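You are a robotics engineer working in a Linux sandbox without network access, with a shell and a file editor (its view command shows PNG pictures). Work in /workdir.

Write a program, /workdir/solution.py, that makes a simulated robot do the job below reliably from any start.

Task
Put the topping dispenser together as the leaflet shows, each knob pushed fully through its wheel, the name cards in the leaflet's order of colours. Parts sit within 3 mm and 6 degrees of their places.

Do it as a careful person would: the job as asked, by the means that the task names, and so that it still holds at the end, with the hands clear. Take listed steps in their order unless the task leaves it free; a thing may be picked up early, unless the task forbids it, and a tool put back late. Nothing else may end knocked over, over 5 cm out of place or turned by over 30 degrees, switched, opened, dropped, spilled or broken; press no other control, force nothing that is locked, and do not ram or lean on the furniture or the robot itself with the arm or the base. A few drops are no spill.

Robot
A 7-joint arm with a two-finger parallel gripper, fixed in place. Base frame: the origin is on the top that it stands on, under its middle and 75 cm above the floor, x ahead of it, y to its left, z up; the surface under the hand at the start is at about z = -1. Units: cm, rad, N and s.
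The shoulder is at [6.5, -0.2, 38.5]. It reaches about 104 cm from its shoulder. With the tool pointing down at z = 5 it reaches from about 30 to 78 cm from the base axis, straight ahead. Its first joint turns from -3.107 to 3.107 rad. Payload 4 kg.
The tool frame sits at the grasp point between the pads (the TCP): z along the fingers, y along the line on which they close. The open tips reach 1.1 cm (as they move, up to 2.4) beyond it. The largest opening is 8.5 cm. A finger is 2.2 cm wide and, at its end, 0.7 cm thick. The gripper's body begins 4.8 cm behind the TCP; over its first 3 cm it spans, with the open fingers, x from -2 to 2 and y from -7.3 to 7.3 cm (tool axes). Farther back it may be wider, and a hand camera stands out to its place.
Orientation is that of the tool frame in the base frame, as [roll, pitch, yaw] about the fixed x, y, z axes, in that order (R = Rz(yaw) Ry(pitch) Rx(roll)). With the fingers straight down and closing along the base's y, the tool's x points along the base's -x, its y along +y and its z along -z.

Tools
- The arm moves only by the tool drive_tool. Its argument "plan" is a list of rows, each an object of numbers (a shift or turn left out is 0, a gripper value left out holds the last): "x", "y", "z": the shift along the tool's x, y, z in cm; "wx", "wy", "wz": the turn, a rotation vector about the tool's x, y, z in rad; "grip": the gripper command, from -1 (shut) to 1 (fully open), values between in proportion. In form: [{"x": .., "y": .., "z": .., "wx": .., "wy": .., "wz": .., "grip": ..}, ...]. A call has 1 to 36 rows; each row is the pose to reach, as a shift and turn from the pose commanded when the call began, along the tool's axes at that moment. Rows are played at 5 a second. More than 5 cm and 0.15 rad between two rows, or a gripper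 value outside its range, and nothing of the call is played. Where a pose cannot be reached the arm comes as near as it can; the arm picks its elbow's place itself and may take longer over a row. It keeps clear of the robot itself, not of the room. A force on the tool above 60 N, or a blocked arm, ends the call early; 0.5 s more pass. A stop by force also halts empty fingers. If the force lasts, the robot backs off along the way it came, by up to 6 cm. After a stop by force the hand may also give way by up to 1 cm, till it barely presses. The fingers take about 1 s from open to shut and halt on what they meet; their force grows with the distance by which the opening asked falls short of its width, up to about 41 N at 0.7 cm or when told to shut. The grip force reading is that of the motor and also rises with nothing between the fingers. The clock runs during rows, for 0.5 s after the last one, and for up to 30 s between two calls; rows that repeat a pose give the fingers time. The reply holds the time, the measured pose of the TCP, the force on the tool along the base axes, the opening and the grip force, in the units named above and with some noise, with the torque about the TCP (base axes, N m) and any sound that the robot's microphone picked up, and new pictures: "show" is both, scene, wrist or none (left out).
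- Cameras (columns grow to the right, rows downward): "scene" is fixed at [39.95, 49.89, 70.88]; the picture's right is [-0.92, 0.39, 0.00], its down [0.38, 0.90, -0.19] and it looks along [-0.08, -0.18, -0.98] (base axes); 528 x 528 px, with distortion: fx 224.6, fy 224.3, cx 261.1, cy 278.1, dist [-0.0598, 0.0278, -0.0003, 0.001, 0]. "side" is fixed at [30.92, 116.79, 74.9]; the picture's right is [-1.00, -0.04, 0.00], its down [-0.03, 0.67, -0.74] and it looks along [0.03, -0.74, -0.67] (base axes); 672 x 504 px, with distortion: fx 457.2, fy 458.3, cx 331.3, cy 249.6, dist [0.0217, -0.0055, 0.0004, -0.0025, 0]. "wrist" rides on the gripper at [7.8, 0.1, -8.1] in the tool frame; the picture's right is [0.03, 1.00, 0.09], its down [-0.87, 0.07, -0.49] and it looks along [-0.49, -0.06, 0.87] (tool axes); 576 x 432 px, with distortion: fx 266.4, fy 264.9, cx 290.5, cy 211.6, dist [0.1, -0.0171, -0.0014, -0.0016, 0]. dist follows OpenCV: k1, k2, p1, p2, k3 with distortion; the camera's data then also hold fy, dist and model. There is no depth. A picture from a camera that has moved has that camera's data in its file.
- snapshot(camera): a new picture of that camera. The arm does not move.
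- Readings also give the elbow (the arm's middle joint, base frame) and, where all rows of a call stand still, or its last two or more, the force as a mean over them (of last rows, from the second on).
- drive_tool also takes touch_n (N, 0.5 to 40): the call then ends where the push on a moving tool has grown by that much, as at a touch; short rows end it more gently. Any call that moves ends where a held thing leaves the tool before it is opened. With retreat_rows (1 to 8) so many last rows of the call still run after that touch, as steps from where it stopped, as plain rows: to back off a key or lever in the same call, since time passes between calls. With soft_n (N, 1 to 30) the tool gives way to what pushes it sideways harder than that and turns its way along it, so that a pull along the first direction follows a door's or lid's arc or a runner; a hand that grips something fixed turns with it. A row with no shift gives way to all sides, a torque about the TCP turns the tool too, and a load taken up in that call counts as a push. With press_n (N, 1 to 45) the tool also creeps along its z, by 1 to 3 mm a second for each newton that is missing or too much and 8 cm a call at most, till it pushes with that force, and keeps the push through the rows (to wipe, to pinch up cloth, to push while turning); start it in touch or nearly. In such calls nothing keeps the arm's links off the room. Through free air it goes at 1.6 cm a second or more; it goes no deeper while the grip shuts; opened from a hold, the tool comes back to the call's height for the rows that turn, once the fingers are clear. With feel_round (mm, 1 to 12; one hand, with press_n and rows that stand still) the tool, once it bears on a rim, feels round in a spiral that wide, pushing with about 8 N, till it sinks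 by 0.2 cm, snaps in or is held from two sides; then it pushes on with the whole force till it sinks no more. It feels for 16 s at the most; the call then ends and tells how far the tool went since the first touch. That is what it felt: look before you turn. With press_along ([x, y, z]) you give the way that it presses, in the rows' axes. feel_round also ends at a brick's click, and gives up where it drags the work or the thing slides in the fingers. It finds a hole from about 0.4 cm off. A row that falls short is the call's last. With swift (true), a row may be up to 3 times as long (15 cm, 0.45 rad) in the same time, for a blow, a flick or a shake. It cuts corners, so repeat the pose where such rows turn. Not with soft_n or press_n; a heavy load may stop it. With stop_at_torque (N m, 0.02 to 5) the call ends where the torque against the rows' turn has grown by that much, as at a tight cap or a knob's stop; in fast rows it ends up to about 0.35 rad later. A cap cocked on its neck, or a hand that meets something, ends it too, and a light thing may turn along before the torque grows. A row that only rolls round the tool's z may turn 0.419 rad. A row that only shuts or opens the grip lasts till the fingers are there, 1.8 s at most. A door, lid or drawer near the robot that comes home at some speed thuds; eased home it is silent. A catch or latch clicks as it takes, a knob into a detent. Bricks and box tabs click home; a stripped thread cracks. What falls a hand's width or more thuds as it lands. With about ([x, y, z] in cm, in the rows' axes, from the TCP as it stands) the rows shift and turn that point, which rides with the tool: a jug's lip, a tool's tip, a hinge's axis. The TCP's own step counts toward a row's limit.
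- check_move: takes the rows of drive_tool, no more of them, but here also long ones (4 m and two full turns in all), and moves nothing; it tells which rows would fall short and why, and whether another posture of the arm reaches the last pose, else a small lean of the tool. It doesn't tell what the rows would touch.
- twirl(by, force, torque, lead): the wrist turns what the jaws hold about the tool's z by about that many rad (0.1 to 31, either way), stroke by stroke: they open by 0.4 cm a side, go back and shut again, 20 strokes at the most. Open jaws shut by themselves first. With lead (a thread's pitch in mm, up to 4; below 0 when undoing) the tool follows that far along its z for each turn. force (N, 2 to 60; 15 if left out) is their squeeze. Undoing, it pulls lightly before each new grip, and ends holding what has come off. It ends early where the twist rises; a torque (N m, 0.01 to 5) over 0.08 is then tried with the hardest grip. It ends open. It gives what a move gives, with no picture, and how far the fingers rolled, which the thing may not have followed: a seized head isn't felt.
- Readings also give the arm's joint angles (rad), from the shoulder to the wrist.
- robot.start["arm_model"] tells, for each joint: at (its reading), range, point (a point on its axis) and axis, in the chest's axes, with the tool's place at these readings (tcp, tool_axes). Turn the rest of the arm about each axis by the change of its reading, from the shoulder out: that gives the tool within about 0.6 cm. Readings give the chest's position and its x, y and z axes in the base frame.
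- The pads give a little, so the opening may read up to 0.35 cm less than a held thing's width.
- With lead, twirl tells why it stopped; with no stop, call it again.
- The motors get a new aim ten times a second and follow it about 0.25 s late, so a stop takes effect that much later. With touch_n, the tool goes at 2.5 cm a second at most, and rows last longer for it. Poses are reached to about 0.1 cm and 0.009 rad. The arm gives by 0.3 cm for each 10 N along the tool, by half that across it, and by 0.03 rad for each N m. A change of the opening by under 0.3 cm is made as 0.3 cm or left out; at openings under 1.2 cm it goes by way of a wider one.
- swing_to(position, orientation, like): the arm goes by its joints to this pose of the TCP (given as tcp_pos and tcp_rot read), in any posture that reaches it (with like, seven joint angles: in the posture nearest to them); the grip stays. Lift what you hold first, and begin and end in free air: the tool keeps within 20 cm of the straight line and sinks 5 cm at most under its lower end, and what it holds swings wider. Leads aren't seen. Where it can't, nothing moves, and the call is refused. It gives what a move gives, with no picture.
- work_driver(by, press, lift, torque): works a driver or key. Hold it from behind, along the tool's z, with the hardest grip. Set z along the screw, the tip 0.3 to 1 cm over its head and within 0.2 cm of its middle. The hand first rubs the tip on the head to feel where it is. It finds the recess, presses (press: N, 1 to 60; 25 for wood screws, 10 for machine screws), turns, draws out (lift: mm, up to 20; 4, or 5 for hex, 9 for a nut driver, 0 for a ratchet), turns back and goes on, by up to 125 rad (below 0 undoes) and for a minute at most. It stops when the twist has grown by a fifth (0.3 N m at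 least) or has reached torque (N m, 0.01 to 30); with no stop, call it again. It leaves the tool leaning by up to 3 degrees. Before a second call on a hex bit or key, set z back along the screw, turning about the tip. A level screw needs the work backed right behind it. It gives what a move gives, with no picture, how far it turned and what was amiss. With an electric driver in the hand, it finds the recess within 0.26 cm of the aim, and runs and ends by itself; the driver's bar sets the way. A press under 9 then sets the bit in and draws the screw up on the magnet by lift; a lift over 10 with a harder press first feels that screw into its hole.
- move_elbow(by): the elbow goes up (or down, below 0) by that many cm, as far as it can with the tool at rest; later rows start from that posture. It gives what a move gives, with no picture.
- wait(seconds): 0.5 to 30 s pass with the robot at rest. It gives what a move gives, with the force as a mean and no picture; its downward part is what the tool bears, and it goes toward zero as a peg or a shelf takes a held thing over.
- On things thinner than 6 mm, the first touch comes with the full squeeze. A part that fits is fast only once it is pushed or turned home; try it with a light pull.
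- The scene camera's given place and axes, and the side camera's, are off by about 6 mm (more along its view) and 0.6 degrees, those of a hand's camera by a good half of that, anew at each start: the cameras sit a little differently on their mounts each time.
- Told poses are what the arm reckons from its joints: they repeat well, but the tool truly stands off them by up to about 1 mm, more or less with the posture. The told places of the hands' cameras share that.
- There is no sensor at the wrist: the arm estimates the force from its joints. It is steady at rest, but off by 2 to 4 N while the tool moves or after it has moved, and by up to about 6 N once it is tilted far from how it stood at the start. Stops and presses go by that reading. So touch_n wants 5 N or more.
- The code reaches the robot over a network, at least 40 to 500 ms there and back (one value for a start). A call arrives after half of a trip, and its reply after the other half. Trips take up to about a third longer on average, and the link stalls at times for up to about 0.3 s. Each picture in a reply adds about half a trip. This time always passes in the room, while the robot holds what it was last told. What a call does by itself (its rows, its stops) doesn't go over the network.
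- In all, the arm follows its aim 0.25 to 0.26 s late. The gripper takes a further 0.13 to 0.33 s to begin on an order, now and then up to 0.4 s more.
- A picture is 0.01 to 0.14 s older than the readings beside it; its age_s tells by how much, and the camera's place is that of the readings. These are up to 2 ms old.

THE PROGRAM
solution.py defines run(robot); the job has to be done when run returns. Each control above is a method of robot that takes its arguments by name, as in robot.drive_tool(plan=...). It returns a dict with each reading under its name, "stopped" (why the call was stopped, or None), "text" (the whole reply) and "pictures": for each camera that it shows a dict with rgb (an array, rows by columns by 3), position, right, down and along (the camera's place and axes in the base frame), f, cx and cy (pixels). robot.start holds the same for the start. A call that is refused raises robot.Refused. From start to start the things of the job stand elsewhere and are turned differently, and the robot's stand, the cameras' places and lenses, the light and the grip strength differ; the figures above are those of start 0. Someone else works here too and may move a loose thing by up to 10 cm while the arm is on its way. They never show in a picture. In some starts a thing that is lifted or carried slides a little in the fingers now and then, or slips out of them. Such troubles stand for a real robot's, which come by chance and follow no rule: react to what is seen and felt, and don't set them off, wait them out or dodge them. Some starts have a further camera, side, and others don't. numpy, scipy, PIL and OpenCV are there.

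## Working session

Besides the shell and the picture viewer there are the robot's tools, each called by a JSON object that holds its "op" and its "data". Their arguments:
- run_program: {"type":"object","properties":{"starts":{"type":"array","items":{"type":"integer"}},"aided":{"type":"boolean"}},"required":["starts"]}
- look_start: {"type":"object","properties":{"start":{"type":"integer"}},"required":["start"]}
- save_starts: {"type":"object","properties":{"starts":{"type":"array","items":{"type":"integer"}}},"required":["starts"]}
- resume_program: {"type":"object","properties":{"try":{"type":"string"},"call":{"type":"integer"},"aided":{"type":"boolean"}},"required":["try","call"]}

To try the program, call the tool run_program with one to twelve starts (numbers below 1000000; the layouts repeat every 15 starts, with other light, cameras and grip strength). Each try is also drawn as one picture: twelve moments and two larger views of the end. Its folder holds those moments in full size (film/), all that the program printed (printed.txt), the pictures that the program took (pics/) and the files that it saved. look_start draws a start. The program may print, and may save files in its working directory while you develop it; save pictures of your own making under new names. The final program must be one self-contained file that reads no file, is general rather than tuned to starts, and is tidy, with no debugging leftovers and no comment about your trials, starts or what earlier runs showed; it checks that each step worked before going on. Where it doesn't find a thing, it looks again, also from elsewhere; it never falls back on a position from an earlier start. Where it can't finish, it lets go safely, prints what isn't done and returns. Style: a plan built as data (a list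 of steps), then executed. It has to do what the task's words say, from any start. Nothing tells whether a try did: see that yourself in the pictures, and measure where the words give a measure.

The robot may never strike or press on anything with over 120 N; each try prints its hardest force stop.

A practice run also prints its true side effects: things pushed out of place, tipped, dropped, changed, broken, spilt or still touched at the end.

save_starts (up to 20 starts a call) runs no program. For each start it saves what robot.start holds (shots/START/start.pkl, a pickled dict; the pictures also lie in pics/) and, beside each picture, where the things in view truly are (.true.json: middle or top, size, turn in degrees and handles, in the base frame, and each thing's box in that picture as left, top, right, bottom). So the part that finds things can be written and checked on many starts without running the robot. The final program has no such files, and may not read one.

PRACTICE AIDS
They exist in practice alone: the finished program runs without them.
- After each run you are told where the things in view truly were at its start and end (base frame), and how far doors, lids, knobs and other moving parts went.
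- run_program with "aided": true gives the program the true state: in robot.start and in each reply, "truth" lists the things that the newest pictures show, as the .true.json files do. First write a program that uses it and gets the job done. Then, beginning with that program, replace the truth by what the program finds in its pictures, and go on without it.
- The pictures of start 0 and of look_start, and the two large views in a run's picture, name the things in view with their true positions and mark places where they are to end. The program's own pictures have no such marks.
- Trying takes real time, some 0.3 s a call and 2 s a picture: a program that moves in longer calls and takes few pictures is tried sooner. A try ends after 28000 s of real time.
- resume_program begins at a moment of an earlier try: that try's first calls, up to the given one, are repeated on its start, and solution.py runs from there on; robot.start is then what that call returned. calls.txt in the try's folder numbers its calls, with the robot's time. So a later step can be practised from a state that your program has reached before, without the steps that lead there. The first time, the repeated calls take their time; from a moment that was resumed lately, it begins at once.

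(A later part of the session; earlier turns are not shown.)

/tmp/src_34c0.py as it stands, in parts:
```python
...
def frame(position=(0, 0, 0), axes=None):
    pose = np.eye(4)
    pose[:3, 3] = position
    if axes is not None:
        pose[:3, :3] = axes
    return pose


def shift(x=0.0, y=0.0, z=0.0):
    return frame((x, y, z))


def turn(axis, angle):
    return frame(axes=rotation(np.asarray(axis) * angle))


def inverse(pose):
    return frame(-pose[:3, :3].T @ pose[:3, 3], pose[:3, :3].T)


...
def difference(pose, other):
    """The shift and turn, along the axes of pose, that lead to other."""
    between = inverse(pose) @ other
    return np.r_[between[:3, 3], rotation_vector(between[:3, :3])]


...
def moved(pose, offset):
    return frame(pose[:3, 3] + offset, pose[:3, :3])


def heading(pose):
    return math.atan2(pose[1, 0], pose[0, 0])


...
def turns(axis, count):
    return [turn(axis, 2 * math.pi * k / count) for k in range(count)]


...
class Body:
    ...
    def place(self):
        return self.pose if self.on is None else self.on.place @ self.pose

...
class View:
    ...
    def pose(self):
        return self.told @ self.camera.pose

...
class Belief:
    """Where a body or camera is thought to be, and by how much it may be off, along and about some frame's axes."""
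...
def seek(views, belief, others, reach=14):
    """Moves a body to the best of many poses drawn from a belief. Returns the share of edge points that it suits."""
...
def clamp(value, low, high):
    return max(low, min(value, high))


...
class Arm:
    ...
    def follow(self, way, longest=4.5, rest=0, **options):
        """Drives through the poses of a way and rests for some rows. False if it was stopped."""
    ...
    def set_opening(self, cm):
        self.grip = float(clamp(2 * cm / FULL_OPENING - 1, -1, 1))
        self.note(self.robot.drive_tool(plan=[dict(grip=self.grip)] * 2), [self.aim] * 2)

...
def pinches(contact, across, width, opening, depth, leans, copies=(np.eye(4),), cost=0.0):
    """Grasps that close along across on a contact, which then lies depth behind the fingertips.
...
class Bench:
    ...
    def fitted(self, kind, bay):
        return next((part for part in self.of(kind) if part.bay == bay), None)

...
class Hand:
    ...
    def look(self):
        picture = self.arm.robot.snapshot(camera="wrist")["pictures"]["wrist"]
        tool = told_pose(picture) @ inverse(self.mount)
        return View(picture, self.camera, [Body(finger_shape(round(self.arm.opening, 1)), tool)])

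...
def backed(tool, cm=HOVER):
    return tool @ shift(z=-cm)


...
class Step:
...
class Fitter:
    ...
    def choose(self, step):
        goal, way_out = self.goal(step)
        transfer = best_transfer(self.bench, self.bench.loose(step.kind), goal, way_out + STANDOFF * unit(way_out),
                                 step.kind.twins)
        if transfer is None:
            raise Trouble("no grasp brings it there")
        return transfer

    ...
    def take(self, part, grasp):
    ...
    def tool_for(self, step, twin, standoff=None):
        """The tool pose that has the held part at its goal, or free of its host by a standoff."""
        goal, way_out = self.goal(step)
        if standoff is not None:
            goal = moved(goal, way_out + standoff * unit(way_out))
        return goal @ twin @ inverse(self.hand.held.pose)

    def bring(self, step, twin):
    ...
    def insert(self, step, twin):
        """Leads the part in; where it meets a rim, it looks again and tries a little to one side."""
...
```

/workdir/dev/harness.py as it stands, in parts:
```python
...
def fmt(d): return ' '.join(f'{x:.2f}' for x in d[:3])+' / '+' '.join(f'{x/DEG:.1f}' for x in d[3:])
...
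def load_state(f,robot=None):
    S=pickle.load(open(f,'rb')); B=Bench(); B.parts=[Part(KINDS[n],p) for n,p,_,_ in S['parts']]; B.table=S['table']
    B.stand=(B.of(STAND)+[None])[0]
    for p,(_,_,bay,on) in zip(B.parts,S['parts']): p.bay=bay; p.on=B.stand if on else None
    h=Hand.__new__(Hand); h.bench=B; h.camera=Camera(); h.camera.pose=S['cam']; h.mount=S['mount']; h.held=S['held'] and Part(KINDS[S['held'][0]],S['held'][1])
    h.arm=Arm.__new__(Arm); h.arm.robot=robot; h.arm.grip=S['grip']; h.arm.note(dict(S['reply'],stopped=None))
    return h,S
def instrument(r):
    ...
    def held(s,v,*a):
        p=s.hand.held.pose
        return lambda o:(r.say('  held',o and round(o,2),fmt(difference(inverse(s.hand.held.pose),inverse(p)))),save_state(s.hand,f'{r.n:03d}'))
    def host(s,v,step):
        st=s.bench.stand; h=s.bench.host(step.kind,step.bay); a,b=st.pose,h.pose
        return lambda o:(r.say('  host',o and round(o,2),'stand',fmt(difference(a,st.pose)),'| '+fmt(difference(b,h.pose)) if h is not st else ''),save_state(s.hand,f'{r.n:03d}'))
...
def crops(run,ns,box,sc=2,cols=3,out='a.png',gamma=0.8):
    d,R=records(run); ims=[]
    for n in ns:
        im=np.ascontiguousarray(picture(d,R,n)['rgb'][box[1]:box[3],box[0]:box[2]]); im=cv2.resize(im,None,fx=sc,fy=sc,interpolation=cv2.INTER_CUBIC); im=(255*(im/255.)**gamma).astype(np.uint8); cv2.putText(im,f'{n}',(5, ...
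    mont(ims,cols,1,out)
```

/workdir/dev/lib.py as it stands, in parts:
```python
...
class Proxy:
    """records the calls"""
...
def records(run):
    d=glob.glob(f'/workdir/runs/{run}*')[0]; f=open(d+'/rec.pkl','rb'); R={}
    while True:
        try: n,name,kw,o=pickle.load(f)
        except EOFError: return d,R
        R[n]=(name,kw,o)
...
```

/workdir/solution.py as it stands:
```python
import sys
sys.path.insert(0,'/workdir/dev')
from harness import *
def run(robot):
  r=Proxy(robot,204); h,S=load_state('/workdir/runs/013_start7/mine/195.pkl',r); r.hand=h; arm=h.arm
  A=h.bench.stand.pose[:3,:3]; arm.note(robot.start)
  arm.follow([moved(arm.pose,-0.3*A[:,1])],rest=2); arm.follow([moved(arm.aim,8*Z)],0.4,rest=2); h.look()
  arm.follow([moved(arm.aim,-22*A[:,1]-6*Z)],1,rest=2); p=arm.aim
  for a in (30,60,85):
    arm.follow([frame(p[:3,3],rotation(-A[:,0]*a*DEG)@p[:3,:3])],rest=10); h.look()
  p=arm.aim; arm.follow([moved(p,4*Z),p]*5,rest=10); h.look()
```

View /workdir/start0/pics/000_side.png

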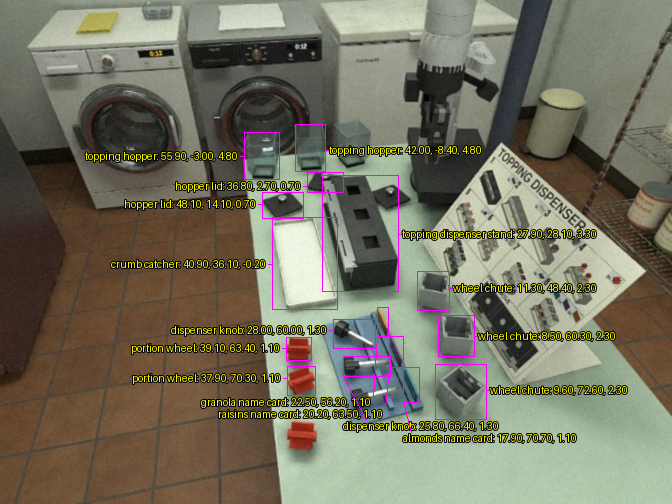

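```bash
cd /workdir && ls runs/019_start7 runs/019_start7/film runs/019_start7/mine | head -80; cat runs/020_start7/log.txt | cut -c1-200 | tail -20; ls runs/002_start2 runs/003_start0 | head -60
```

```text
runs/019_start7:
calls.txt
film
film.png
log.txt
mine
pics
printed.txt
rec.pkl
solution.py

runs/019_start7/film:
00_432s.png
01_458s.png
02_458s.png
03_486s.png
04_486s.png
05_515s.png
06_515s.png
07_544s.png
08_544s.png
09_574s.png
10_574s.png
11_581s.png

runs/019_start7/mine:
195.png
198.png
200.png
202.png
204.png
206.png
208.png
210.png
212.png
214.png
216.png
218.png
220.png
222.png
224.png
226.png
228.png
230.png
232.png
234.png
236.png
238.png
240.png
242.png
244.png
248.png
226 5.5 5.66 7.6 [ 8.7  2.7 19.6] [ 0.51 -2.16  7.19] -0.36 -3.57 0.46 / -3.9 3.2 -4.4 | 0.01 0.22 0.52 / 10.7 -0.8 -0.6 | 9
[227 487s]     drive_tool 5  [35.11  5.13 14.61] F [-2.0, 11.4, 16.3] w 5.32 6.8 
228 5.15 5.32 6.8 [10.6  3.6 16.5] [ 0.53 -2.15  7.17] -0.31 -3.27 0.42 / -3.5 3.8 -4.4 | 0.01 0.22 0.55 / 10.9 -0.8 -0.7 | 9
[229 490s]     drive_tool 5  [35.    5.1  14.64] F [-1.0, 11.3, 16.4] w 4.98 5.4 
230 4.8 4.98 5.4 [10.8  2.6 16.9] [ 0.47 -2.18  7.14] -0.30 -3.24 0.39 / -4.2 4.5 -3.4 | 0.02 0.22 0.54 / 10.7 -0.8 -0.7 | 12
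[231 492s]     drive_tool 5  [34.88  5.1  14.67] F [-0.9, 9.7, 15.0] w 4.6 5.7 
232 4.45 4.6 5.7 [ 9.6  2.4 15. ] [ 0.46 -2.21  7.1 ] -0.29 -3.02 0.36 / -4.9 5.0 -3.6 | 0.02 0.22 0.54 / 10.7 -0.8 -0.7 | 10
[233 494s]     drive_tool 5  [34.74  5.15 14.66] F [-0.5, 9.3, 13.4] w 4.26 5.5 
234 4.1 4.26 5.5 [ 9.   1.9 13.5] [ 0.47 -2.18  7.06] -0.27 -2.88 0.31 / -4.6 5.5 -3.7 | 0.00 0.22 0.52 / 10.5 -0.8 -0.7 | 9
[235 497s]     drive_tool 5  [34.58  5.18 14.67] F [-2.9, 8.7, 14.7] w 3.84 4.9 
236 3.75 3.84 4.9 [ 8.6  4.1 14.9] [ 0.48 -2.17  7.02] -0.20 -2.20 0.24 / -5.2 5.9 -3.1 | -0.00 0.21 0.49 / 10.3 -0.8 -0.7 | 10
[237 499s]     drive_tool 5  [34.49  5.17 14.69] F [-0.9, 11.3, 12.4] w 3.57 4.6 
238 3.4 3.57 4.6 [11.2  2.6 12.4] [ 0.46 -2.17  7.02] -0.17 -2.21 0.17 / -4.7 6.4 -2.9 | 0.00 0.22 0.52 / 9.9 -1.1 -0.6 | 10
[239 501s]     drive_tool 5  [34.28  5.2  14.75] F [-2.1, 11.3, 12.5] w 3.19 5.2 
240 3.05 3.19 5.2 [10.4  3.8 13. ] [ 0.47 -2.12  7.  ] -0.17 -2.19 0.16 / -4.0 6.5 -2.6 | 0.01 0.20 0.49 / 9.6 -0.9 -0.7 | 11
[241 504s]     drive_tool 5  [34.12  5.24 14.86] F [-1.4, 9.2, 14.2] w 2.81 4.8 
242 2.7 2.81 4.8 [ 9.1  2.9 14.2] [ 0.47 -2.12  7.02] -0.17 -2.18 0.17 / -4.0 6.7 -2.4 | 0.02 0.19 0.49 / 9.8 -0.9 -0.6 | 11
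[243 506s]     drive_tool 4  [34.34  5.2  14.75] F [-0.4, 11.0, 13.4] w 3.31 4.1 
[244 508s]     drive_tool 9  [36.53  4.41 20.9 ] F [0.1, 0.7, -0.7] w 3.19 0.0 
245 end 3.19 0.0 [ 0.7  0.  -0.7] [-0.01 -4.48 13.11] -0.25 -2.77 -0.14 / 0.1 4.7 -0.7 | 0.04 0.23 0.53 / 5.5 1.3 -2.2 | 14
runs/002_start2:
pics

runs/003_start0:
calls.txt
film.png
printed.txt
solution.py
```

```bash
cd /workdir && cat runs/019_start7/solution.py; grep -v drive_tool runs/019_start7/log.txt | cut -c1-170; cd dev; python -c "
from harness import *
crops('019',[195,200,212,230,244,248],(130,100,450,400),1.3,3)"
```

```text
import sys
sys.path.insert(0,'/workdir/dev')
from harness import *
def run(robot):
  r=Proxy(robot,195); h,S=load_state('/workdir/runs/013_start7/mine/195.pkl',r); r.hand=h; F=Fitter(h); arm=h.arm; step=Step(KNOB,-1); st=h.bench.stand
  tw=min(KNOB.twins,key=lambda t:apart(F.tool_for(step,t),arm.pose)[1]); A=h.bench.stand.pose[:3,:3]; ch=h.bench.host(KNOB,-1); wh=h.bench.fitted(WHEEL,-1); c0,w0=ch.pose,wh.pose
  seat=h.bench.seat(KNOB,-1); k=h.held; k0=k.pose
  def tool(y,ph,z=-0.08): return seat@shift(0,y,z)@turn(Y,ph*DEG)@tw@inverse(k.pose)
  y=-5.7+0.8; arm.follow([tool(y,0,0.03)],0.15,rest=3); adv=0.35; last=-5.1
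  phs=[7.5*x for x in (1,2,3,4,4,3,2,1,0,-1,-2,-3,-4,-4,-3,-2,-1,0)]
  for c in range(24):
    arm.follow([tool(y+adv*(i+1)/len(phs),p) for i,p in enumerate(phs)],1,rest=2); y+=adv; f=np.array(arm.reply.get('mean force',arm.reply['force']))@A
    lag=(arm.aim-arm.pose)[:3,3]@A[:,1]
    v=h.look(); h.held.on=v.riders[0]; P=h.bench.parts+[h.held]
    for p,b in ((k,Belief(k,0.1,2)),(ch,Belief(ch,0.1,2.5)),(wh,Belief(wh,0.1,(1,10,1)))):
        seek([v],b,P); a=fit([(v,p)],[b],P)
    e=difference(seat,k.place@inverse(tw))
    print(r.n,f.round(1),round(lag,2),fmt(e),'|',fmt(difference(k0,k.pose)),'|',fmt(difference(c0,ch.pose)),'|',round(difference(w0,wh.pose)[4]/DEG),file=r.log)
    y=e[1]+lag; adv=min(clamp(0.27-lag+0.8*(e[1]-last),-0.1,0.5),0.45-y)
    if e[1]>-0.5 and e[1]-last<0.02: break
    last=e[1]
  arm.follow([tool(e[1]-0.1,0,0)],rest=2); arm.set_opening(2.4); arm.follow([backed(arm.aim,1.5),backed(arm.aim,7)],1,rest=1); h.look()
198 [-0.2 -2.   0.5] 0.1 0.02 -4.57 0.06 / 0.5 -0.2 0.1 | 0.01 0.06 0.00 / 0.6 -0.1 0.3 | 0.03 0.03 0.02 / -0.4 0.0 -0.2 | 12
200 [-0.2 -5.5  2.3] 0.27 0.04 -4.23 0.10 / 0.6 -0.3 0.1 | 0.03 0.05 -0.01 / 1.1 -0.3 0.7 | 0.06 0.05 0.02 / -1.1 -0.0 -0.3 | 12
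202 [-0.4 -5.1  2.4] 0.3 0.09 -3.95 0.10 / 0.7 -0.4 0.3 | 0.05 0.07 -0.02 / 1.8 -0.5 1.1 | 0.09 0.05 0.02 / -0.9 0.0 -0.4 | 19
204 [-0.5 -4.8  4.1] 0.27 0.06 -3.75 0.12 / 0.3 -0.7 -0.2 | 0.07 0.06 -0.03 / 2.1 -0.7 1.2 | 0.10 0.07 0.02 / -1.0 -0.1 -0.4 | 9
206 [-0.6 -5.1  3.3] 0.24 0.04 -3.48 0.13 / -0.6 -0.3 -1.0 | 0.04 0.15 0.02 / 1.8 -0.7 0.4 | 0.09 0.06 -0.01 / -1.0 -0.1 -0.4 | 17
208 [-1.5 -4.7  4.5] 0.29 0.11 -3.34 0.13 / 0.5 -0.4 0.4 | 0.05 0.06 0.01 / 2.4 -0.9 1.0 | 0.11 0.09 0.03 / -1.2 -0.1 -0.5 | 17
210 [-0.2 -5.5  2.7] 0.26 0.09 -3.21 0.09 / -0.1 -0.3 -0.1 | 0.06 0.05 0.00 / 2.5 -1.0 0.9 | 0.10 0.09 0.00 / -0.8 -0.1 -0.5 | 8
212 [-0.7 -5.6  4.3] 0.22 0.11 -3.06 0.08 / 0.2 -0.5 -0.1 | 0.07 0.05 -0.01 / 2.7 -1.1 0.9 | 0.11 0.09 0.00 / -0.9 -0.1 -0.5 | 17
214 [-0.1 -4.4  2.9] 0.22 0.11 -2.83 0.10 / -0.1 -0.5 -0.2 | 0.07 0.11 0.00 / 2.7 -1.1 0.8 | 0.11 0.10 0.01 / -1.1 -0.1 -0.5 | 8
216 [-0.4 -4.6  2.8] 0.27 0.11 -2.66 0.13 / 0.0 -0.4 0.1 | 0.06 0.11 0.02 / 2.9 -1.1 0.8 | 0.12 0.08 0.01 / -1.4 -0.2 -0.5 | 17
218 [ 0.4 -4.5  3.7] 0.27 0.09 -2.47 0.13 / -0.3 -0.2 -0.3 | 0.04 0.14 0.04 / 2.9 -0.9 0.7 | 0.12 0.10 0.01 / -1.1 -0.1 -0.5 | 8
220 [-1.3 -4.9  3.5] 0.23 0.11 -2.30 0.11 / 0.4 -0.4 0.6 | 0.04 0.12 0.04 / 3.4 -0.9 1.2 | 0.12 0.12 0.02 / -1.1 -0.2 -0.5 | 17
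222 [-1.6 -5.8  5.2] 0.26 0.05 -2.18 0.10 / 0.2 -0.4 0.2 | 0.06 0.10 0.02 / 3.8 -0.9 1.5 | 0.11 0.11 0.00 / -1.2 -0.2 -0.6 | 15
224 [-1.2 -5.5  4.4] 0.21 0.06 -2.03 0.09 / 0.2 -0.2 0.2 | 0.06 0.12 0.00 / 4.2 -1.0 1.8 | 0.12 0.10 0.02 / -1.2 -0.2 -0.6 | 11
226 [-1.1 -4.3  2.2] 0.25 0.04 -1.88 0.12 / 0.3 -0.4 -0.2 | 0.08 0.12 0.01 / 4.6 -1.1 1.5 | 0.10 0.10 0.03 / -1.6 -0.2 -0.6 | 14
228 [-2.9 -5.7  3.5] 0.25 0.08 -1.75 0.11 / -0.2 -0.1 0.5 | 0.10 0.11 -0.01 / 4.7 -1.0 1.9 | 0.11 0.10 0.04 / -1.7 -0.2 -0.6 | 16
230 [-1.2 -4.   3.3] 0.26 0.07 -1.61 0.07 / -0.1 -0.0 0.2 | 0.11 0.12 -0.03 / 4.8 -1.0 2.1 | 0.11 0.10 0.05 / -1.7 -0.2 -0.7 | 17
232 [ 1.7 -4.8  4.1] 0.26 0.06 -1.48 0.06 / -0.1 -0.3 0.1 | 0.12 0.12 -0.06 / 4.9 -0.9 2.2 | 0.10 0.11 0.06 / -1.9 -0.2 -0.7 | 16
234 [-2.6 -3.1  3.4] 0.28 0.10 -1.38 0.06 / -0.2 -0.2 0.2 | 0.14 0.12 -0.08 / 5.0 -0.8 2.4 | 0.13 0.10 0.06 / -2.1 -0.2 -0.8 | 17
236 [-0.9 -5.   3.5] 0.27 0.10 -1.29 0.04 / -0.1 -0.2 0.2 | 0.16 0.12 -0.10 / 5.2 -0.7 2.6 | 0.13 0.10 0.08 / -2.1 -0.2 -1.0 | 18
238 [-1.3 -4.8  4.4] 0.27 0.08 -1.22 0.04 / -0.3 -0.2 0.3 | 0.17 0.12 -0.12 / 5.3 -0.6 2.8 | 0.09 0.08 0.06 / -2.1 -0.3 -1.5 | 14
240 [-2.2 -4.2  2.5] 0.17 0.04 -1.08 0.00 / -0.5 -0.2 0.4 | 0.17 0.13 -0.15 / 5.2 -0.5 3.3 | 0.08 0.08 0.07 / -2.6 -0.3 -1.5 | 17
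242 [-3.5 -4.   0.6] 0.25 0.07 -0.95 0.06 / -0.6 -0.2 0.4 | 0.17 0.13 -0.19 / 5.2 -0.4 3.8 | 0.10 0.10 0.12 / -2.9 0.0 -1.8 | 17
244 [-2.1 -5.1  1.3] 0.28 0.08 -0.85 0.04 / -0.1 0.1 0.0 | 0.19 0.13 -0.19 / 5.4 -0.2 3.7 | 0.10 0.08 0.13 / -3.2 -0.1 -2.0 | 13
```

View /workdir/v/a.png

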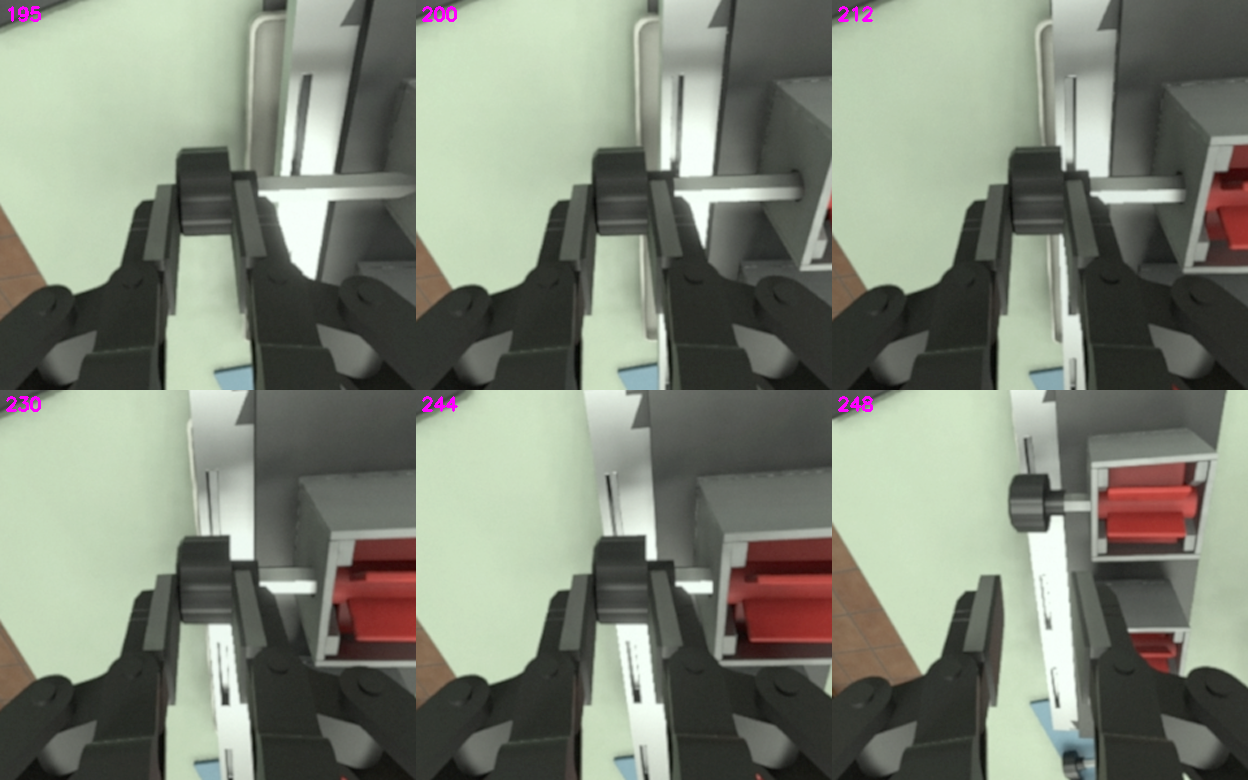

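```bash
cd /workdir && grep STEP runs/013_start7/log.txt; cat runs/017_start7/solution.py; grep -v drive_tool runs/017_start7/log.txt | cut -c1-170;  cd dev; python -c "
from harness import *
d,R=records('021'); ns=[n for n in R if R[n][0]=='snapshot']; print(ns)
crops('021',ns,(230,130,576,400),1.2,3)"
```

```text
[46 133s] STEP 0 crumb catcher (middle)
[72 190s] STEP 1 chute (left)
[90 221s] STEP 2 chute (middle)
[107 251s] STEP 3 chute (right)
[124 283s] STEP 4 wheel (left)
[142 322s] STEP 5 wheel (middle)
[159 354s] STEP 6 wheel (right)
[183 410s] STEP 7 knob (left)
import sys
sys.path.insert(0,'/workdir/dev')
from harness import *
def run(robot):
  r=Proxy(robot,195); h,S=load_state('/workdir/runs/013_start7/mine/195.pkl',r); r.hand=h; F=Fitter(h); arm=h.arm; step=Step(KNOB,-1); st=h.bench.stand
  tw=min(KNOB.twins,key=lambda t:apart(F.tool_for(step,t),arm.pose)[1]); A=h.bench.stand.pose[:3,:3]; ch=h.bench.host(KNOB,-1); wh=h.bench.fitted(WHEEL,-1); c0,s0=ch.pose,st.pose
  t0=moved(F.tool_for(step,tw,0),0.06*Z); dz=0
  for d in [0.3,0.6]+list(np.arange(0.8,6.0,0.2)):
    t=moved(t0,d*A[:,1]); arm.follow([moved(t,dz*Z)],0.1,rest=4); f=np.array(arm.reply.get('mean force',arm.reply['force']))@A
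    v=h.look(); h.held.on=v.riders[0]; P=h.bench.parts+[h.held]; e=(arm.pose-t)[:3,3]@A
    for p,b in ((st,Belief(st,0.15,0.5)),(ch,Belief(ch,0.1,2.5))):
        seek([v],b,P); a=fit([(v,p)],[b],P)
    print(r.n,round(d,1),round(dz,2),f.round(1),e.round(2),fmt(difference(c0,ch.pose)),'|',fmt(difference(s0,st.pose)),file=r.log)
    dz-=e[2]
    if abs(f[1])>30 or apart(s0,st.pose)[0]>0.8 or d+e[1]>4.7: break
197 0.3 0 [ 0.1  0.6 -1.5] [-0.03  0.01 -0.  ] 0.01 0.00 -0.01 / -0.0 -0.0 -0.1 | 0.01 -0.01 -0.01 / -0.1 0.1 0.0
199 0.6 0.0 [ 0.5 -0.3 -0.8] [-0.   -0.04  0.03] 0.00 0.04 -0.02 / -0.0 -0.1 -0.2 | -0.00 -0.03 0.00 / -0.3 0.2 0.1
201 0.8 -0.02 [ 0.8 -3.6  0.9] [-0.02 -0.2   0.09] 0.02 0.05 -0.02 / -0.3 -0.1 -0.3 | -0.01 -0.05 0.00 / -0.4 0.2 0.1
203 1.0 -0.11 [ 0.4 -6.   3. ] [-0.01 -0.38  0.12] 0.03 0.06 -0.02 / -0.4 -0.2 -0.3 | -0.02 -0.06 0.01 / -0.4 0.3 0.1
205 1.2 -0.22 [-1.4 -9.5  3.9] [ 0.02 -0.55  0.1 ] 0.05 0.07 -0.02 / -0.5 -0.2 -0.3 | -0.02 -0.07 -0.00 / -0.5 0.3 0.1
207 1.4 -0.32 [-1.4 -9.8  4.7] [ 0.03 -0.71  0.06] 0.05 0.07 -0.03 / -0.4 -0.2 -0.3 | -0.02 -0.08 -0.02 / -0.5 0.3 0.1
209 1.6 -0.37 [ -1.9 -10.7   5.2] [ 0.05 -0.77 -0.02] 0.06 0.08 -0.04 / -0.1 -0.3 -0.3 | -0.04 -0.08 -0.01 / -0.6 0.3 0.1
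211 1.8 -0.35 [ -3.  -10.8   5.5] [ 0.03 -0.81  0.04] 0.07 0.08 -0.02 / -0.5 -0.3 -0.3 | -0.04 -0.02 0.01 / -0.8 0.3 0.0
213 2.0 -0.38 [ -0.2 -11.6   6.4] [ 0.04 -0.74 -0.03] 0.07 0.07 -0.06 / -0.3 -0.4 -0.4 | -0.05 -0.08 0.01 / -0.8 0.3 0.2
215 2.2 -0.35 [ -1.  -12.2   8. ] [ 0.02 -0.79  0.02] 0.09 0.08 -0.05 / -0.6 -0.4 -0.4 | -0.06 -0.02 0.04 / -1.1 0.3 0.2
217 2.4 -0.37 [ -1.5 -12.6   8.5] [ 0.05 -0.77  0.07] 0.09 0.08 -0.04 / -0.6 -0.4 -0.4 | -0.04 0.04 0.05 / -1.5 0.3 0.2
219 2.6 -0.43 [ -1.5 -13.2  10.4] [ 0.05 -0.83  0.09] 0.09 0.08 -0.02 / -0.3 -0.4 -0.3 | -0.01 0.13 0.04 / -2.0 0.3 0.1
221 2.8 -0.52 [ -0.3 -14.3  11.9] [ 0.04 -0.92  0.07] 0.08 0.07 -0.01 / -0.3 -0.4 -0.3 | -0.02 0.12 0.08 / -2.3 0.3 0.0
223 3.0 -0.58 [ -1.7 -13.9  13.2] [ 0.04 -0.98  0.07] 0.08 0.07 0.01 / -0.4 -0.5 -0.3 | -0.03 0.15 0.11 / -2.7 0.3 -0.1
225 3.2 -0.65 [ -1.7 -13.9  11.7] [ 0.04 -1.04  0.08] 0.08 0.05 0.03 / -0.6 -0.4 -0.3 | -0.03 0.21 0.10 / -3.0 0.2 -0.1
227 3.4 -0.72 [ -1.4 -14.4  13.7] [ 0.06 -1.04  0.05] 0.09 0.04 0.07 / -0.9 -0.5 -0.3 | 0.00 0.30 0.11 / -3.5 0.3 -0.1
229 3.6 -0.77 [ -2.  -16.1  16.5] [ 0.02 -1.13 -0.01] 0.08 0.02 0.09 / -1.0 -0.5 -0.3 | -0.02 0.34 0.10 / -3.9 0.3 -0.1
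231 3.8 -0.76 [ -3.3 -15.6  16.6] [ 0.01 -1.09  0.03] 0.08 -0.00 0.14 / -1.3 -0.5 -0.3 | -0.01 0.40 0.11 / -4.4 0.4 -0.1
233 4.0 -0.78 [ -2.2 -15.2  18.5] [ 0.01 -1.09 -0.  ] 0.07 -0.02 0.16 / -1.5 -0.5 -0.4 | -0.01 0.48 0.12 / -5.0 0.4 -0.1
235 4.2 -0.78 [ -0.9 -13.8  14. ] [ 0.02 -0.82 -0.1 ] 0.10 -0.08 0.30 / -2.5 -0.6 -0.2 | 0.03 0.71 0.09 / -5.8 0.3 -0.3
237 4.4 -0.68 [ -3.1 -13.   14.4] [ 0.02 -0.78 -0.07] 0.10 -0.14 0.39 / -3.1 -0.6 -0.0 | 0.04 0.85 0.03 / -6.2 0.2 -0.4
[207, 210, 212, 214, 216]
```

View /workdir/v/a.png

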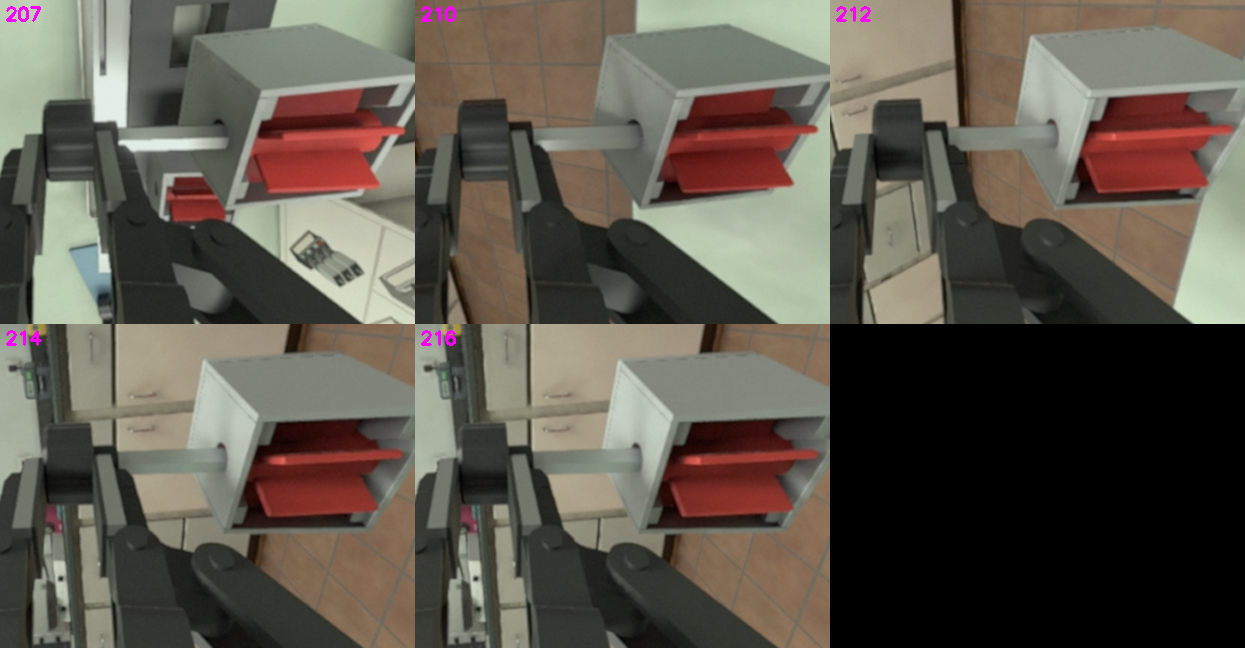

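```bash
cd /workdir && cat > solution.py <<'E'
import sys
sys.path.insert(0,'/workdir/dev')
from harness import *
def run(robot):
  r=Proxy(robot,124); h,S=load_state('/workdir/runs/013_start7/mine/step4.pkl',r); r.hand=h; F=Fitter(h); arm=h.arm; step=Step(KNOB,-1); st=h.bench.stand
  instrument(r)
  t=F.choose(step); F.take(t.part,t.grasp); F.bring(step,t.twin); tw=t.twin
  A=st.pose[:3,:3]; ch=h.bench.host(KNOB,-1); c0=ch.pose; t0=F.tool_for(step,tw,0); k=h.held
  for dz in (0.05,0.15,-0.05):
   for d in (-0.3,0.4,0.6,0.8,1.0,1.4,2.0,-0.3):
    t=moved(t0,d*A[:,1]+dz*Z); arm.follow([t],0.1,rest=3); f=np.array(arm.reply.get('mean force',arm.reply['force']))@A
    v=h.look(); k.on=v.riders[0]; P=h.bench.parts+[k]; e=(arm.pose-t)[:3,3]@A
    b=Belief(ch,0.1,2.5); seek([v],b,P); fit([(v,ch)],[b],P)
    print('X',r.n,dz,d,f.round(1),e.round(2),fmt(difference(c0,ch.pose)),file=r.log)
E
```

```text
(no output)
```

{"op": "resume_program", "data": {"try": "013_start7", "call": 124}}

```text
start 7: the program ran to its end; ended at 391 s after 60 calls; force stops 0; side effects: td knob0 is still touched; picture: runs/022_start7/film.png
truly, at the start (base frame, cm): topping dispenser stand middle [32.8, 15.6, 3.5], turned 81.0 degrees; crumb catcher middle [49.2, 14.8, 0.0], turned 91.0 degrees; granola name card middle [31.9, 54.5, 1.3], turned -84.0 degrees; wheel chute middle [51.6, 49.6, 2.5], turned 91.0 degrees; portion wheel middle [25.1, 59.7, 1.2], turned 93.0 degrees; dispenser knob middle [39.6, 39.0, 1.4], turned 106.0 degrees; topping hopper middle [48.6, -24.5, 4.9], turned 62.0 degrees; hopper lid middle [48.9, -7.0, 0.8], turned 98.0 degrees; raisins name card middle [33.5, 39.3, 1.3], turned -83.0 degrees; wheel chute middle [25.1, 47.9, 2.5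], turned 95.0 degrees; portion wheel middle [26.7, 40.4, 1.2], turned 91.0 degrees; dispenser knob middle [39.3, 47.6, 1.4], turned 96.0 degrees; topping hopper middle [35.4, -22.5, 4.9], turned 87.0 degrees; hopper lid middle [36.2, -8.2, 0.8], turned 93.0 degrees; almonds name card middle [32.7, 46.9, 1.3], turned -84.0 degrees; wheel chute middle [51.6, 40.6, 2.5], turned 79.0 degrees
truly, at the end (base frame, cm): topping dispenser stand middle [32.8, 15.6, 3.5], turned 81.0 degrees; crumb catcher middle [33.9, 15.3, 0.6], turned 81.0 degrees; granola name card middle [31.9, 54.5, 1.3], turned -84.0 degrees; wheel chute middle [33.1, 26.1, 9.5], turned 81.0 degrees; portion wheel middle [25.1, 59.7, 1.2], turned 93.0 degrees; dispenser knob middle [37.1, 4.4, 11.2], turned 81.0 degrees; topping hopper middle [48.6, -24.5, 4.9], turned 62.0 degrees; hopper lid middle [48.9, -7.0, 0.8], turned 98.0 degrees; raisins name card middle [33.5, 39.3, 1.3], turned -83.0 degrees; wheel chute middle [30.6, 5.4, 10.2], turned 81.0 degrees; portion wheel middle [26.7, 40.4, 1.2], turned 91.0 degrees; dispenser knob middle [39.3, 47.6, 1.4], turned 96.0 degrees; topping hopper middle [35.4, -22.5, 4.9], turned 87.0 degrees; hopper lid middle [36.2, -8.2, 0.8], turned 93.0 degrees; almonds name card middle [32.7, 46.9, 1.3], turned -84.0 degrees; wheel chute middle [31.4, 15.9, 9.5], turned 81.0 degrees
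```

```bash
cd /workdir && grep -E "^X|held|host" runs/022_start7/log.txt | cut -c1-150
```

```text
[131 307s]   held 0.68 0.01 0.00 -0.02 / -0.2 0.6 -0.1
[134 311s]   held 0.71 -0.01 0.00 0.00 / -0.0 0.1 -0.1
[134 311s]   host 0.74 stand -0.03 0.05 0.02 / -0.0 -0.0 -0.0 | 0.01 0.02 0.00 / -0.0 0.0 -0.1
[136 314s]   held 0.72 0.00 -0.00 0.01 / -0.1 0.1 0.0
[136 314s]   host 0.8 stand 0.01 -0.01 0.01 / -0.0 0.0 -0.0 | -0.03 -0.00 -0.01 / -0.1 0.1 0.3
X 138 0.05 -0.3 [ 0.3  0.2 -1.2] [ 0.01  0.   -0.  ] 0.00 -0.03 -0.01 / -0.0 0.1 0.0
X 140 0.05 0.4 [-2.2  0.5 -0.1] [ 0.04 -0.02  0.01] -0.00 -0.01 -0.01 / -0.1 0.1 0.0
X 142 0.05 0.6 [-1.2 -0.7 -1.4] [-0.03  0.01  0.04] 0.02 0.02 0.04 / -0.8 0.1 -0.1
X 144 0.05 0.8 [-0.1 -3.2 -0.4] [-0.03 -0.18  0.11] 0.03 0.02 0.05 / -1.3 0.0 -0.1
X 146 0.05 1.0 [-1.  -5.6  1.3] [-0.01 -0.32  0.19] 0.05 0.00 0.06 / -1.9 0.0 -0.2
X 148 0.05 1.4 [-1.5 -7.8  3.8] [ 0.01 -0.56  0.34] 0.07 -0.01 0.14 / -3.5 -0.1 -0.1
X 150 0.05 2.0 [ -2.  -11.1   6.9] [ 0.01 -0.91  0.47] 0.07 -0.02 0.23 / -5.4 -0.1 -0.0
X 152 0.05 -0.3 [-0.2  3.1 -1.4] [-0.01  0.08 -0.02] 0.13 -0.04 0.28 / -1.3 0.5 -1.3
X 154 0.15 -0.3 [-0.   3.8 -1.8] [-0.    0.03 -0.07] 0.17 -0.02 0.36 / -0.3 0.8 -3.5
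X 156 0.15 0.4 [-0.2  0.2 -1.8] [ 0.02 -0.01 -0.04] 0.06 -0.01 0.21 / 1.0 0.8 -2.6
X 158 0.15 0.6 [ 0.1  1.3 -1.5] [-0.01  0.    0.01] 0.00 0.04 0.14 / 1.2 0.5 -0.2
X 160 0.15 0.8 [ 0.9  0.3 -1.3] [-0.04 -0.06 -0.03] -0.03 0.04 0.04 / -0.4 0.5 -0.2
X 162 0.15 1.0 [-1.2 -3.1 -0.3] [-0.03 -0.15  0.14] 0.02 0.02 0.08 / -1.9 0.2 -0.1
X 164 0.15 1.4 [-1.4 -6.8  3.1] [ 0.02 -0.44  0.21] 0.06 0.00 0.13 / -3.2 0.0 -0.0
X 166 0.15 2.0 [ -3.1 -10.    6.2] [ 0.01 -0.76  0.41] 0.09 -0.03 0.23 / -5.6 -0.1 -0.1
X 168 0.15 -0.3 [ 0.   2.8 -0.7] [-0.04  0.01 -0.02] 0.10 -0.04 0.23 / -2.9 0.8 0.6
X 170 -0.05 -0.3 [-0.5  2.2  0.8] [-0.03  0.06  0.03] 0.11 -0.01 0.27 / -1.3 0.5 -0.9
X 172 -0.05 0.4 [ 0.1  2.2 -0.3] [-0.01  0.05  0.02] 0.04 -0.02 0.18 / 2.8 0.0 -1.4
X 174 -0.05 0.6 [1.2 0.5 1.5] [-0.03  0.01  0.03] 0.03 -0.04 0.10 / 1.9 0.0 -0.2
X 176 -0.05 0.8 [ 1.5 -0.2  0.4] [-0.03 -0.05  0.05] 0.01 -0.06 -0.01 / -0.0 -0.0 -0.2
X 178 -0.05 1.0 [-1.4 -1.7 -0.3] [-0.01 -0.13  0.06] 0.01 0.01 0.01 / -0.2 0.1 -0.1
X 180 -0.05 1.4 [-2.7 -4.4  3.4] [ 0.   -0.43  0.21] 0.03 0.04 0.03 / -1.2 0.1 -0.1
X 182 -0.05 2.0 [ -1.8 -10.1   6.6] [ 0.02 -0.84  0.37] 0.06 0.03 0.11 / -2.9 -0.0 -0.1
X 184 -0.05 -0.3 [-1.5  4.  -1.1] [ 0.02  0.13 -0.07] 0.08 0.05 0.17 / -1.9 0.8 1.6
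```

```bash
cd /workdir/dev; python -c "
from harness import *
crops('022',[138,142,144,150,152,154,166,168,184],(330,130,540,300),2,3)"
```

```text
(no output)
```

View /workdir/v/a.png

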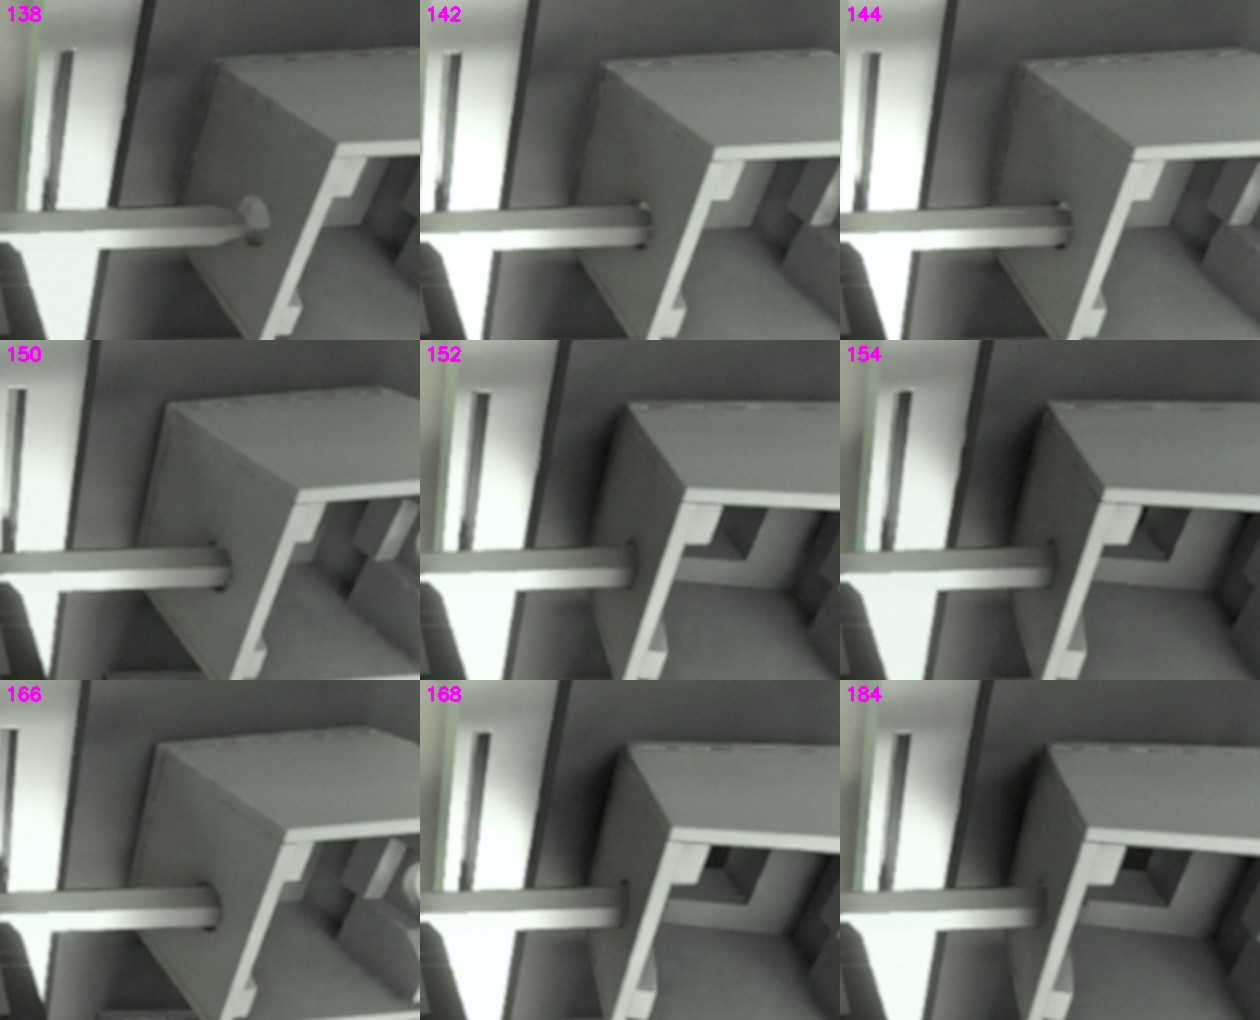

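```bash
cd /workdir && cat > solution.py <<'E'
import sys
sys.path.insert(0,'/workdir/dev')
from harness import *
def run(robot):
  r=Proxy(robot,183); h,S=load_state('/workdir/runs/013_start7/mine/step7.pkl',r); r.hand=h; F=Fitter(h); arm=h.arm; step=Step(KNOB,-1); st=h.bench.stand
  instrument(r); KNOB.grasps=pinches(KNOB_HEAD*Y,X,3.24,4.8,1.15,[0],turns(Y,36)); KNOB.wobble=0.3
  for p in h.bench.of(KNOB): p.pose=frame(p.pose[:3,3])@turn(Z,heading(p.pose))
  t=F.choose(step); F.take(t.part,t.grasp); F.bring(step,t.twin); tw=t.twin
  A=st.pose[:3,:3]; ch=h.bench.host(KNOB,-1); wh=h.bench.fitted(WHEEL,-1); c0,w0,s0=ch.pose,wh.pose,st.pose
  seat=h.bench.seat(KNOB,-1); k=h.held; k0=k.pose
  def tool(y,ph,z): return seat@shift(0,y,z)@turn(Y,ph*DEG)@tw@inverse(k0)
  y=-5.7+0.4; arm.follow([tool(y,0,0.03)],0.15,rest=3); z=-0.05; lag=0
  phs=[7.5*x for x in (1,2,3,3,2,1,0,-1,-2,-3,-3,-2,-1,0)]
  for c in range(28):
    adv=clamp(0.75-lag,0,0.3)
    arm.follow([tool(y+adv*(i+1)/len(phs),p,z) for i,p in enumerate(phs)],1,rest=2); y+=adv; f=np.array(arm.reply.get('mean force',arm.reply['force']))@A
    e3=(arm.aim-arm.pose)[:3,3]@A; lag=e3[1]; z=-0.45*max(lag,0.2)
    v=h.look(); h.held.on=v.riders[0]; P=h.bench.parts+[h.held]
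    for p,b in ((k,Belief(k,0.1,2)),(st,Belief(st,0.1,0.5)),(ch,Belief(ch,0.1,2.5)),(wh,Belief(wh,0.1,(1,10,1)))):
        seek([v],b,P); a=fit([(v,p)],[b],P)
    e=difference(seat,k.place@inverse(tw))
    print('X',r.n,f.round(1),e3[1:].round(2),f'{y-lag:.2f} {e[1]:.2f}','|',fmt(difference(k0,k.pose)),'|',fmt(difference(c0,ch.pose)),'|',round(difference(s0,st.pose)[3]/DEG,1),round(difference(w0,wh.pose)[4]/DEG),file=r.log)
    if adv<0.08: break
  arm.follow([tool(y-lag,0,0)],rest=2); arm.set_opening(4.2); arm.follow([backed(arm.aim,1.5),backed(arm.aim,7)],1,rest=1); h.look()
E
```

```text
(no output)
```

{"op": "resume_program", "data": {"try": "013_start7", "call": 183}}

```text
start 7: the program ran to its end; ended at 571 s after 73 calls; force stops 0; side effects: none; picture: runs/023_start7/film.png
truly, at the start (base frame, cm): topping dispenser stand middle [32.8, 15.6, 3.5], turned 81.0 degrees; crumb catcher middle [49.2, 14.8, 0.0], turned 91.0 degrees; granola name card middle [31.9, 54.5, 1.3], turned -84.0 degrees; wheel chute middle [51.6, 49.6, 2.5], turned 91.0 degrees; portion wheel middle [25.1, 59.7, 1.2], turned 93.0 degrees; dispenser knob middle [39.6, 39.0, 1.4], turned 106.0 degrees; topping hopper middle [48.6, -24.5, 4.9], turned 62.0 degrees; hopper lid middle [48.9, -7.0, 0.8], turned 98.0 degrees; raisins name card middle [33.5, 39.3, 1.3], turned -83.0 degrees; wheel chute middle [25.1, 47.9, 2.5], turned 95.0 degrees; portion wheel middle [26.7, 40.4, 1.2], turned 91.0 degrees; dispenser knob middle [39.3, 47.6, 1.4], turned 96.0 degrees; topping hopper middle [35.4, -22.5, 4.9], turned 87.0 degrees; hopper lid middle [36.2, -8.2, 0.8], turned 93.0 degrees; almonds name card middle [32.7, 46.9, 1.3], turned -84.0 degrees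; wheel chute middle [51.6, 40.6, 2.5], turned 79.0 degrees
truly, at the end (base frame, cm): topping dispenser stand middle [32.6, 15.6, 3.5], turned 81.0 degrees; crumb catcher middle [33.8, 15.3, 0.6], turned 81.0 degrees; granola name card middle [31.9, 54.5, 1.3], turned -84.0 degrees; wheel chute middle [33.1, 26.1, 9.5], turned 81.0 degrees; portion wheel middle [31.4, 15.9, 11.3], turned 81.0 degrees; dispenser knob middle [33.5, 4.8, 10.6], turned 82.0 degrees; topping hopper middle [48.6, -24.5, 4.9], turned 62.0 degrees; hopper lid middle [48.9, -7.0, 0.8], turned 98.0 degrees; raisins name card middle [33.5, 39.3, 1.3], turned -83.0 degrees; wheel chute middle [28.3, 5.5, 11.2], turned 83.0 degrees; portion wheel middle [28.9, 5.5, 13.4], turned 82.0 degrees; dispenser knob middle [39.3, 47.6, 1.4], turned 96.0 degrees; topping hopper middle [35.4, -22.5, 4.9], turned 87.0 degrees; hopper lid middle [36.2, -8.2, 0.8], turned 93.0 degrees; almonds name card middle [32.7, 46.9, 1.3], turned -84.0 degrees; wheel chute middle [31.3, 15.9, 9.5], turned 81.0 degrees
```

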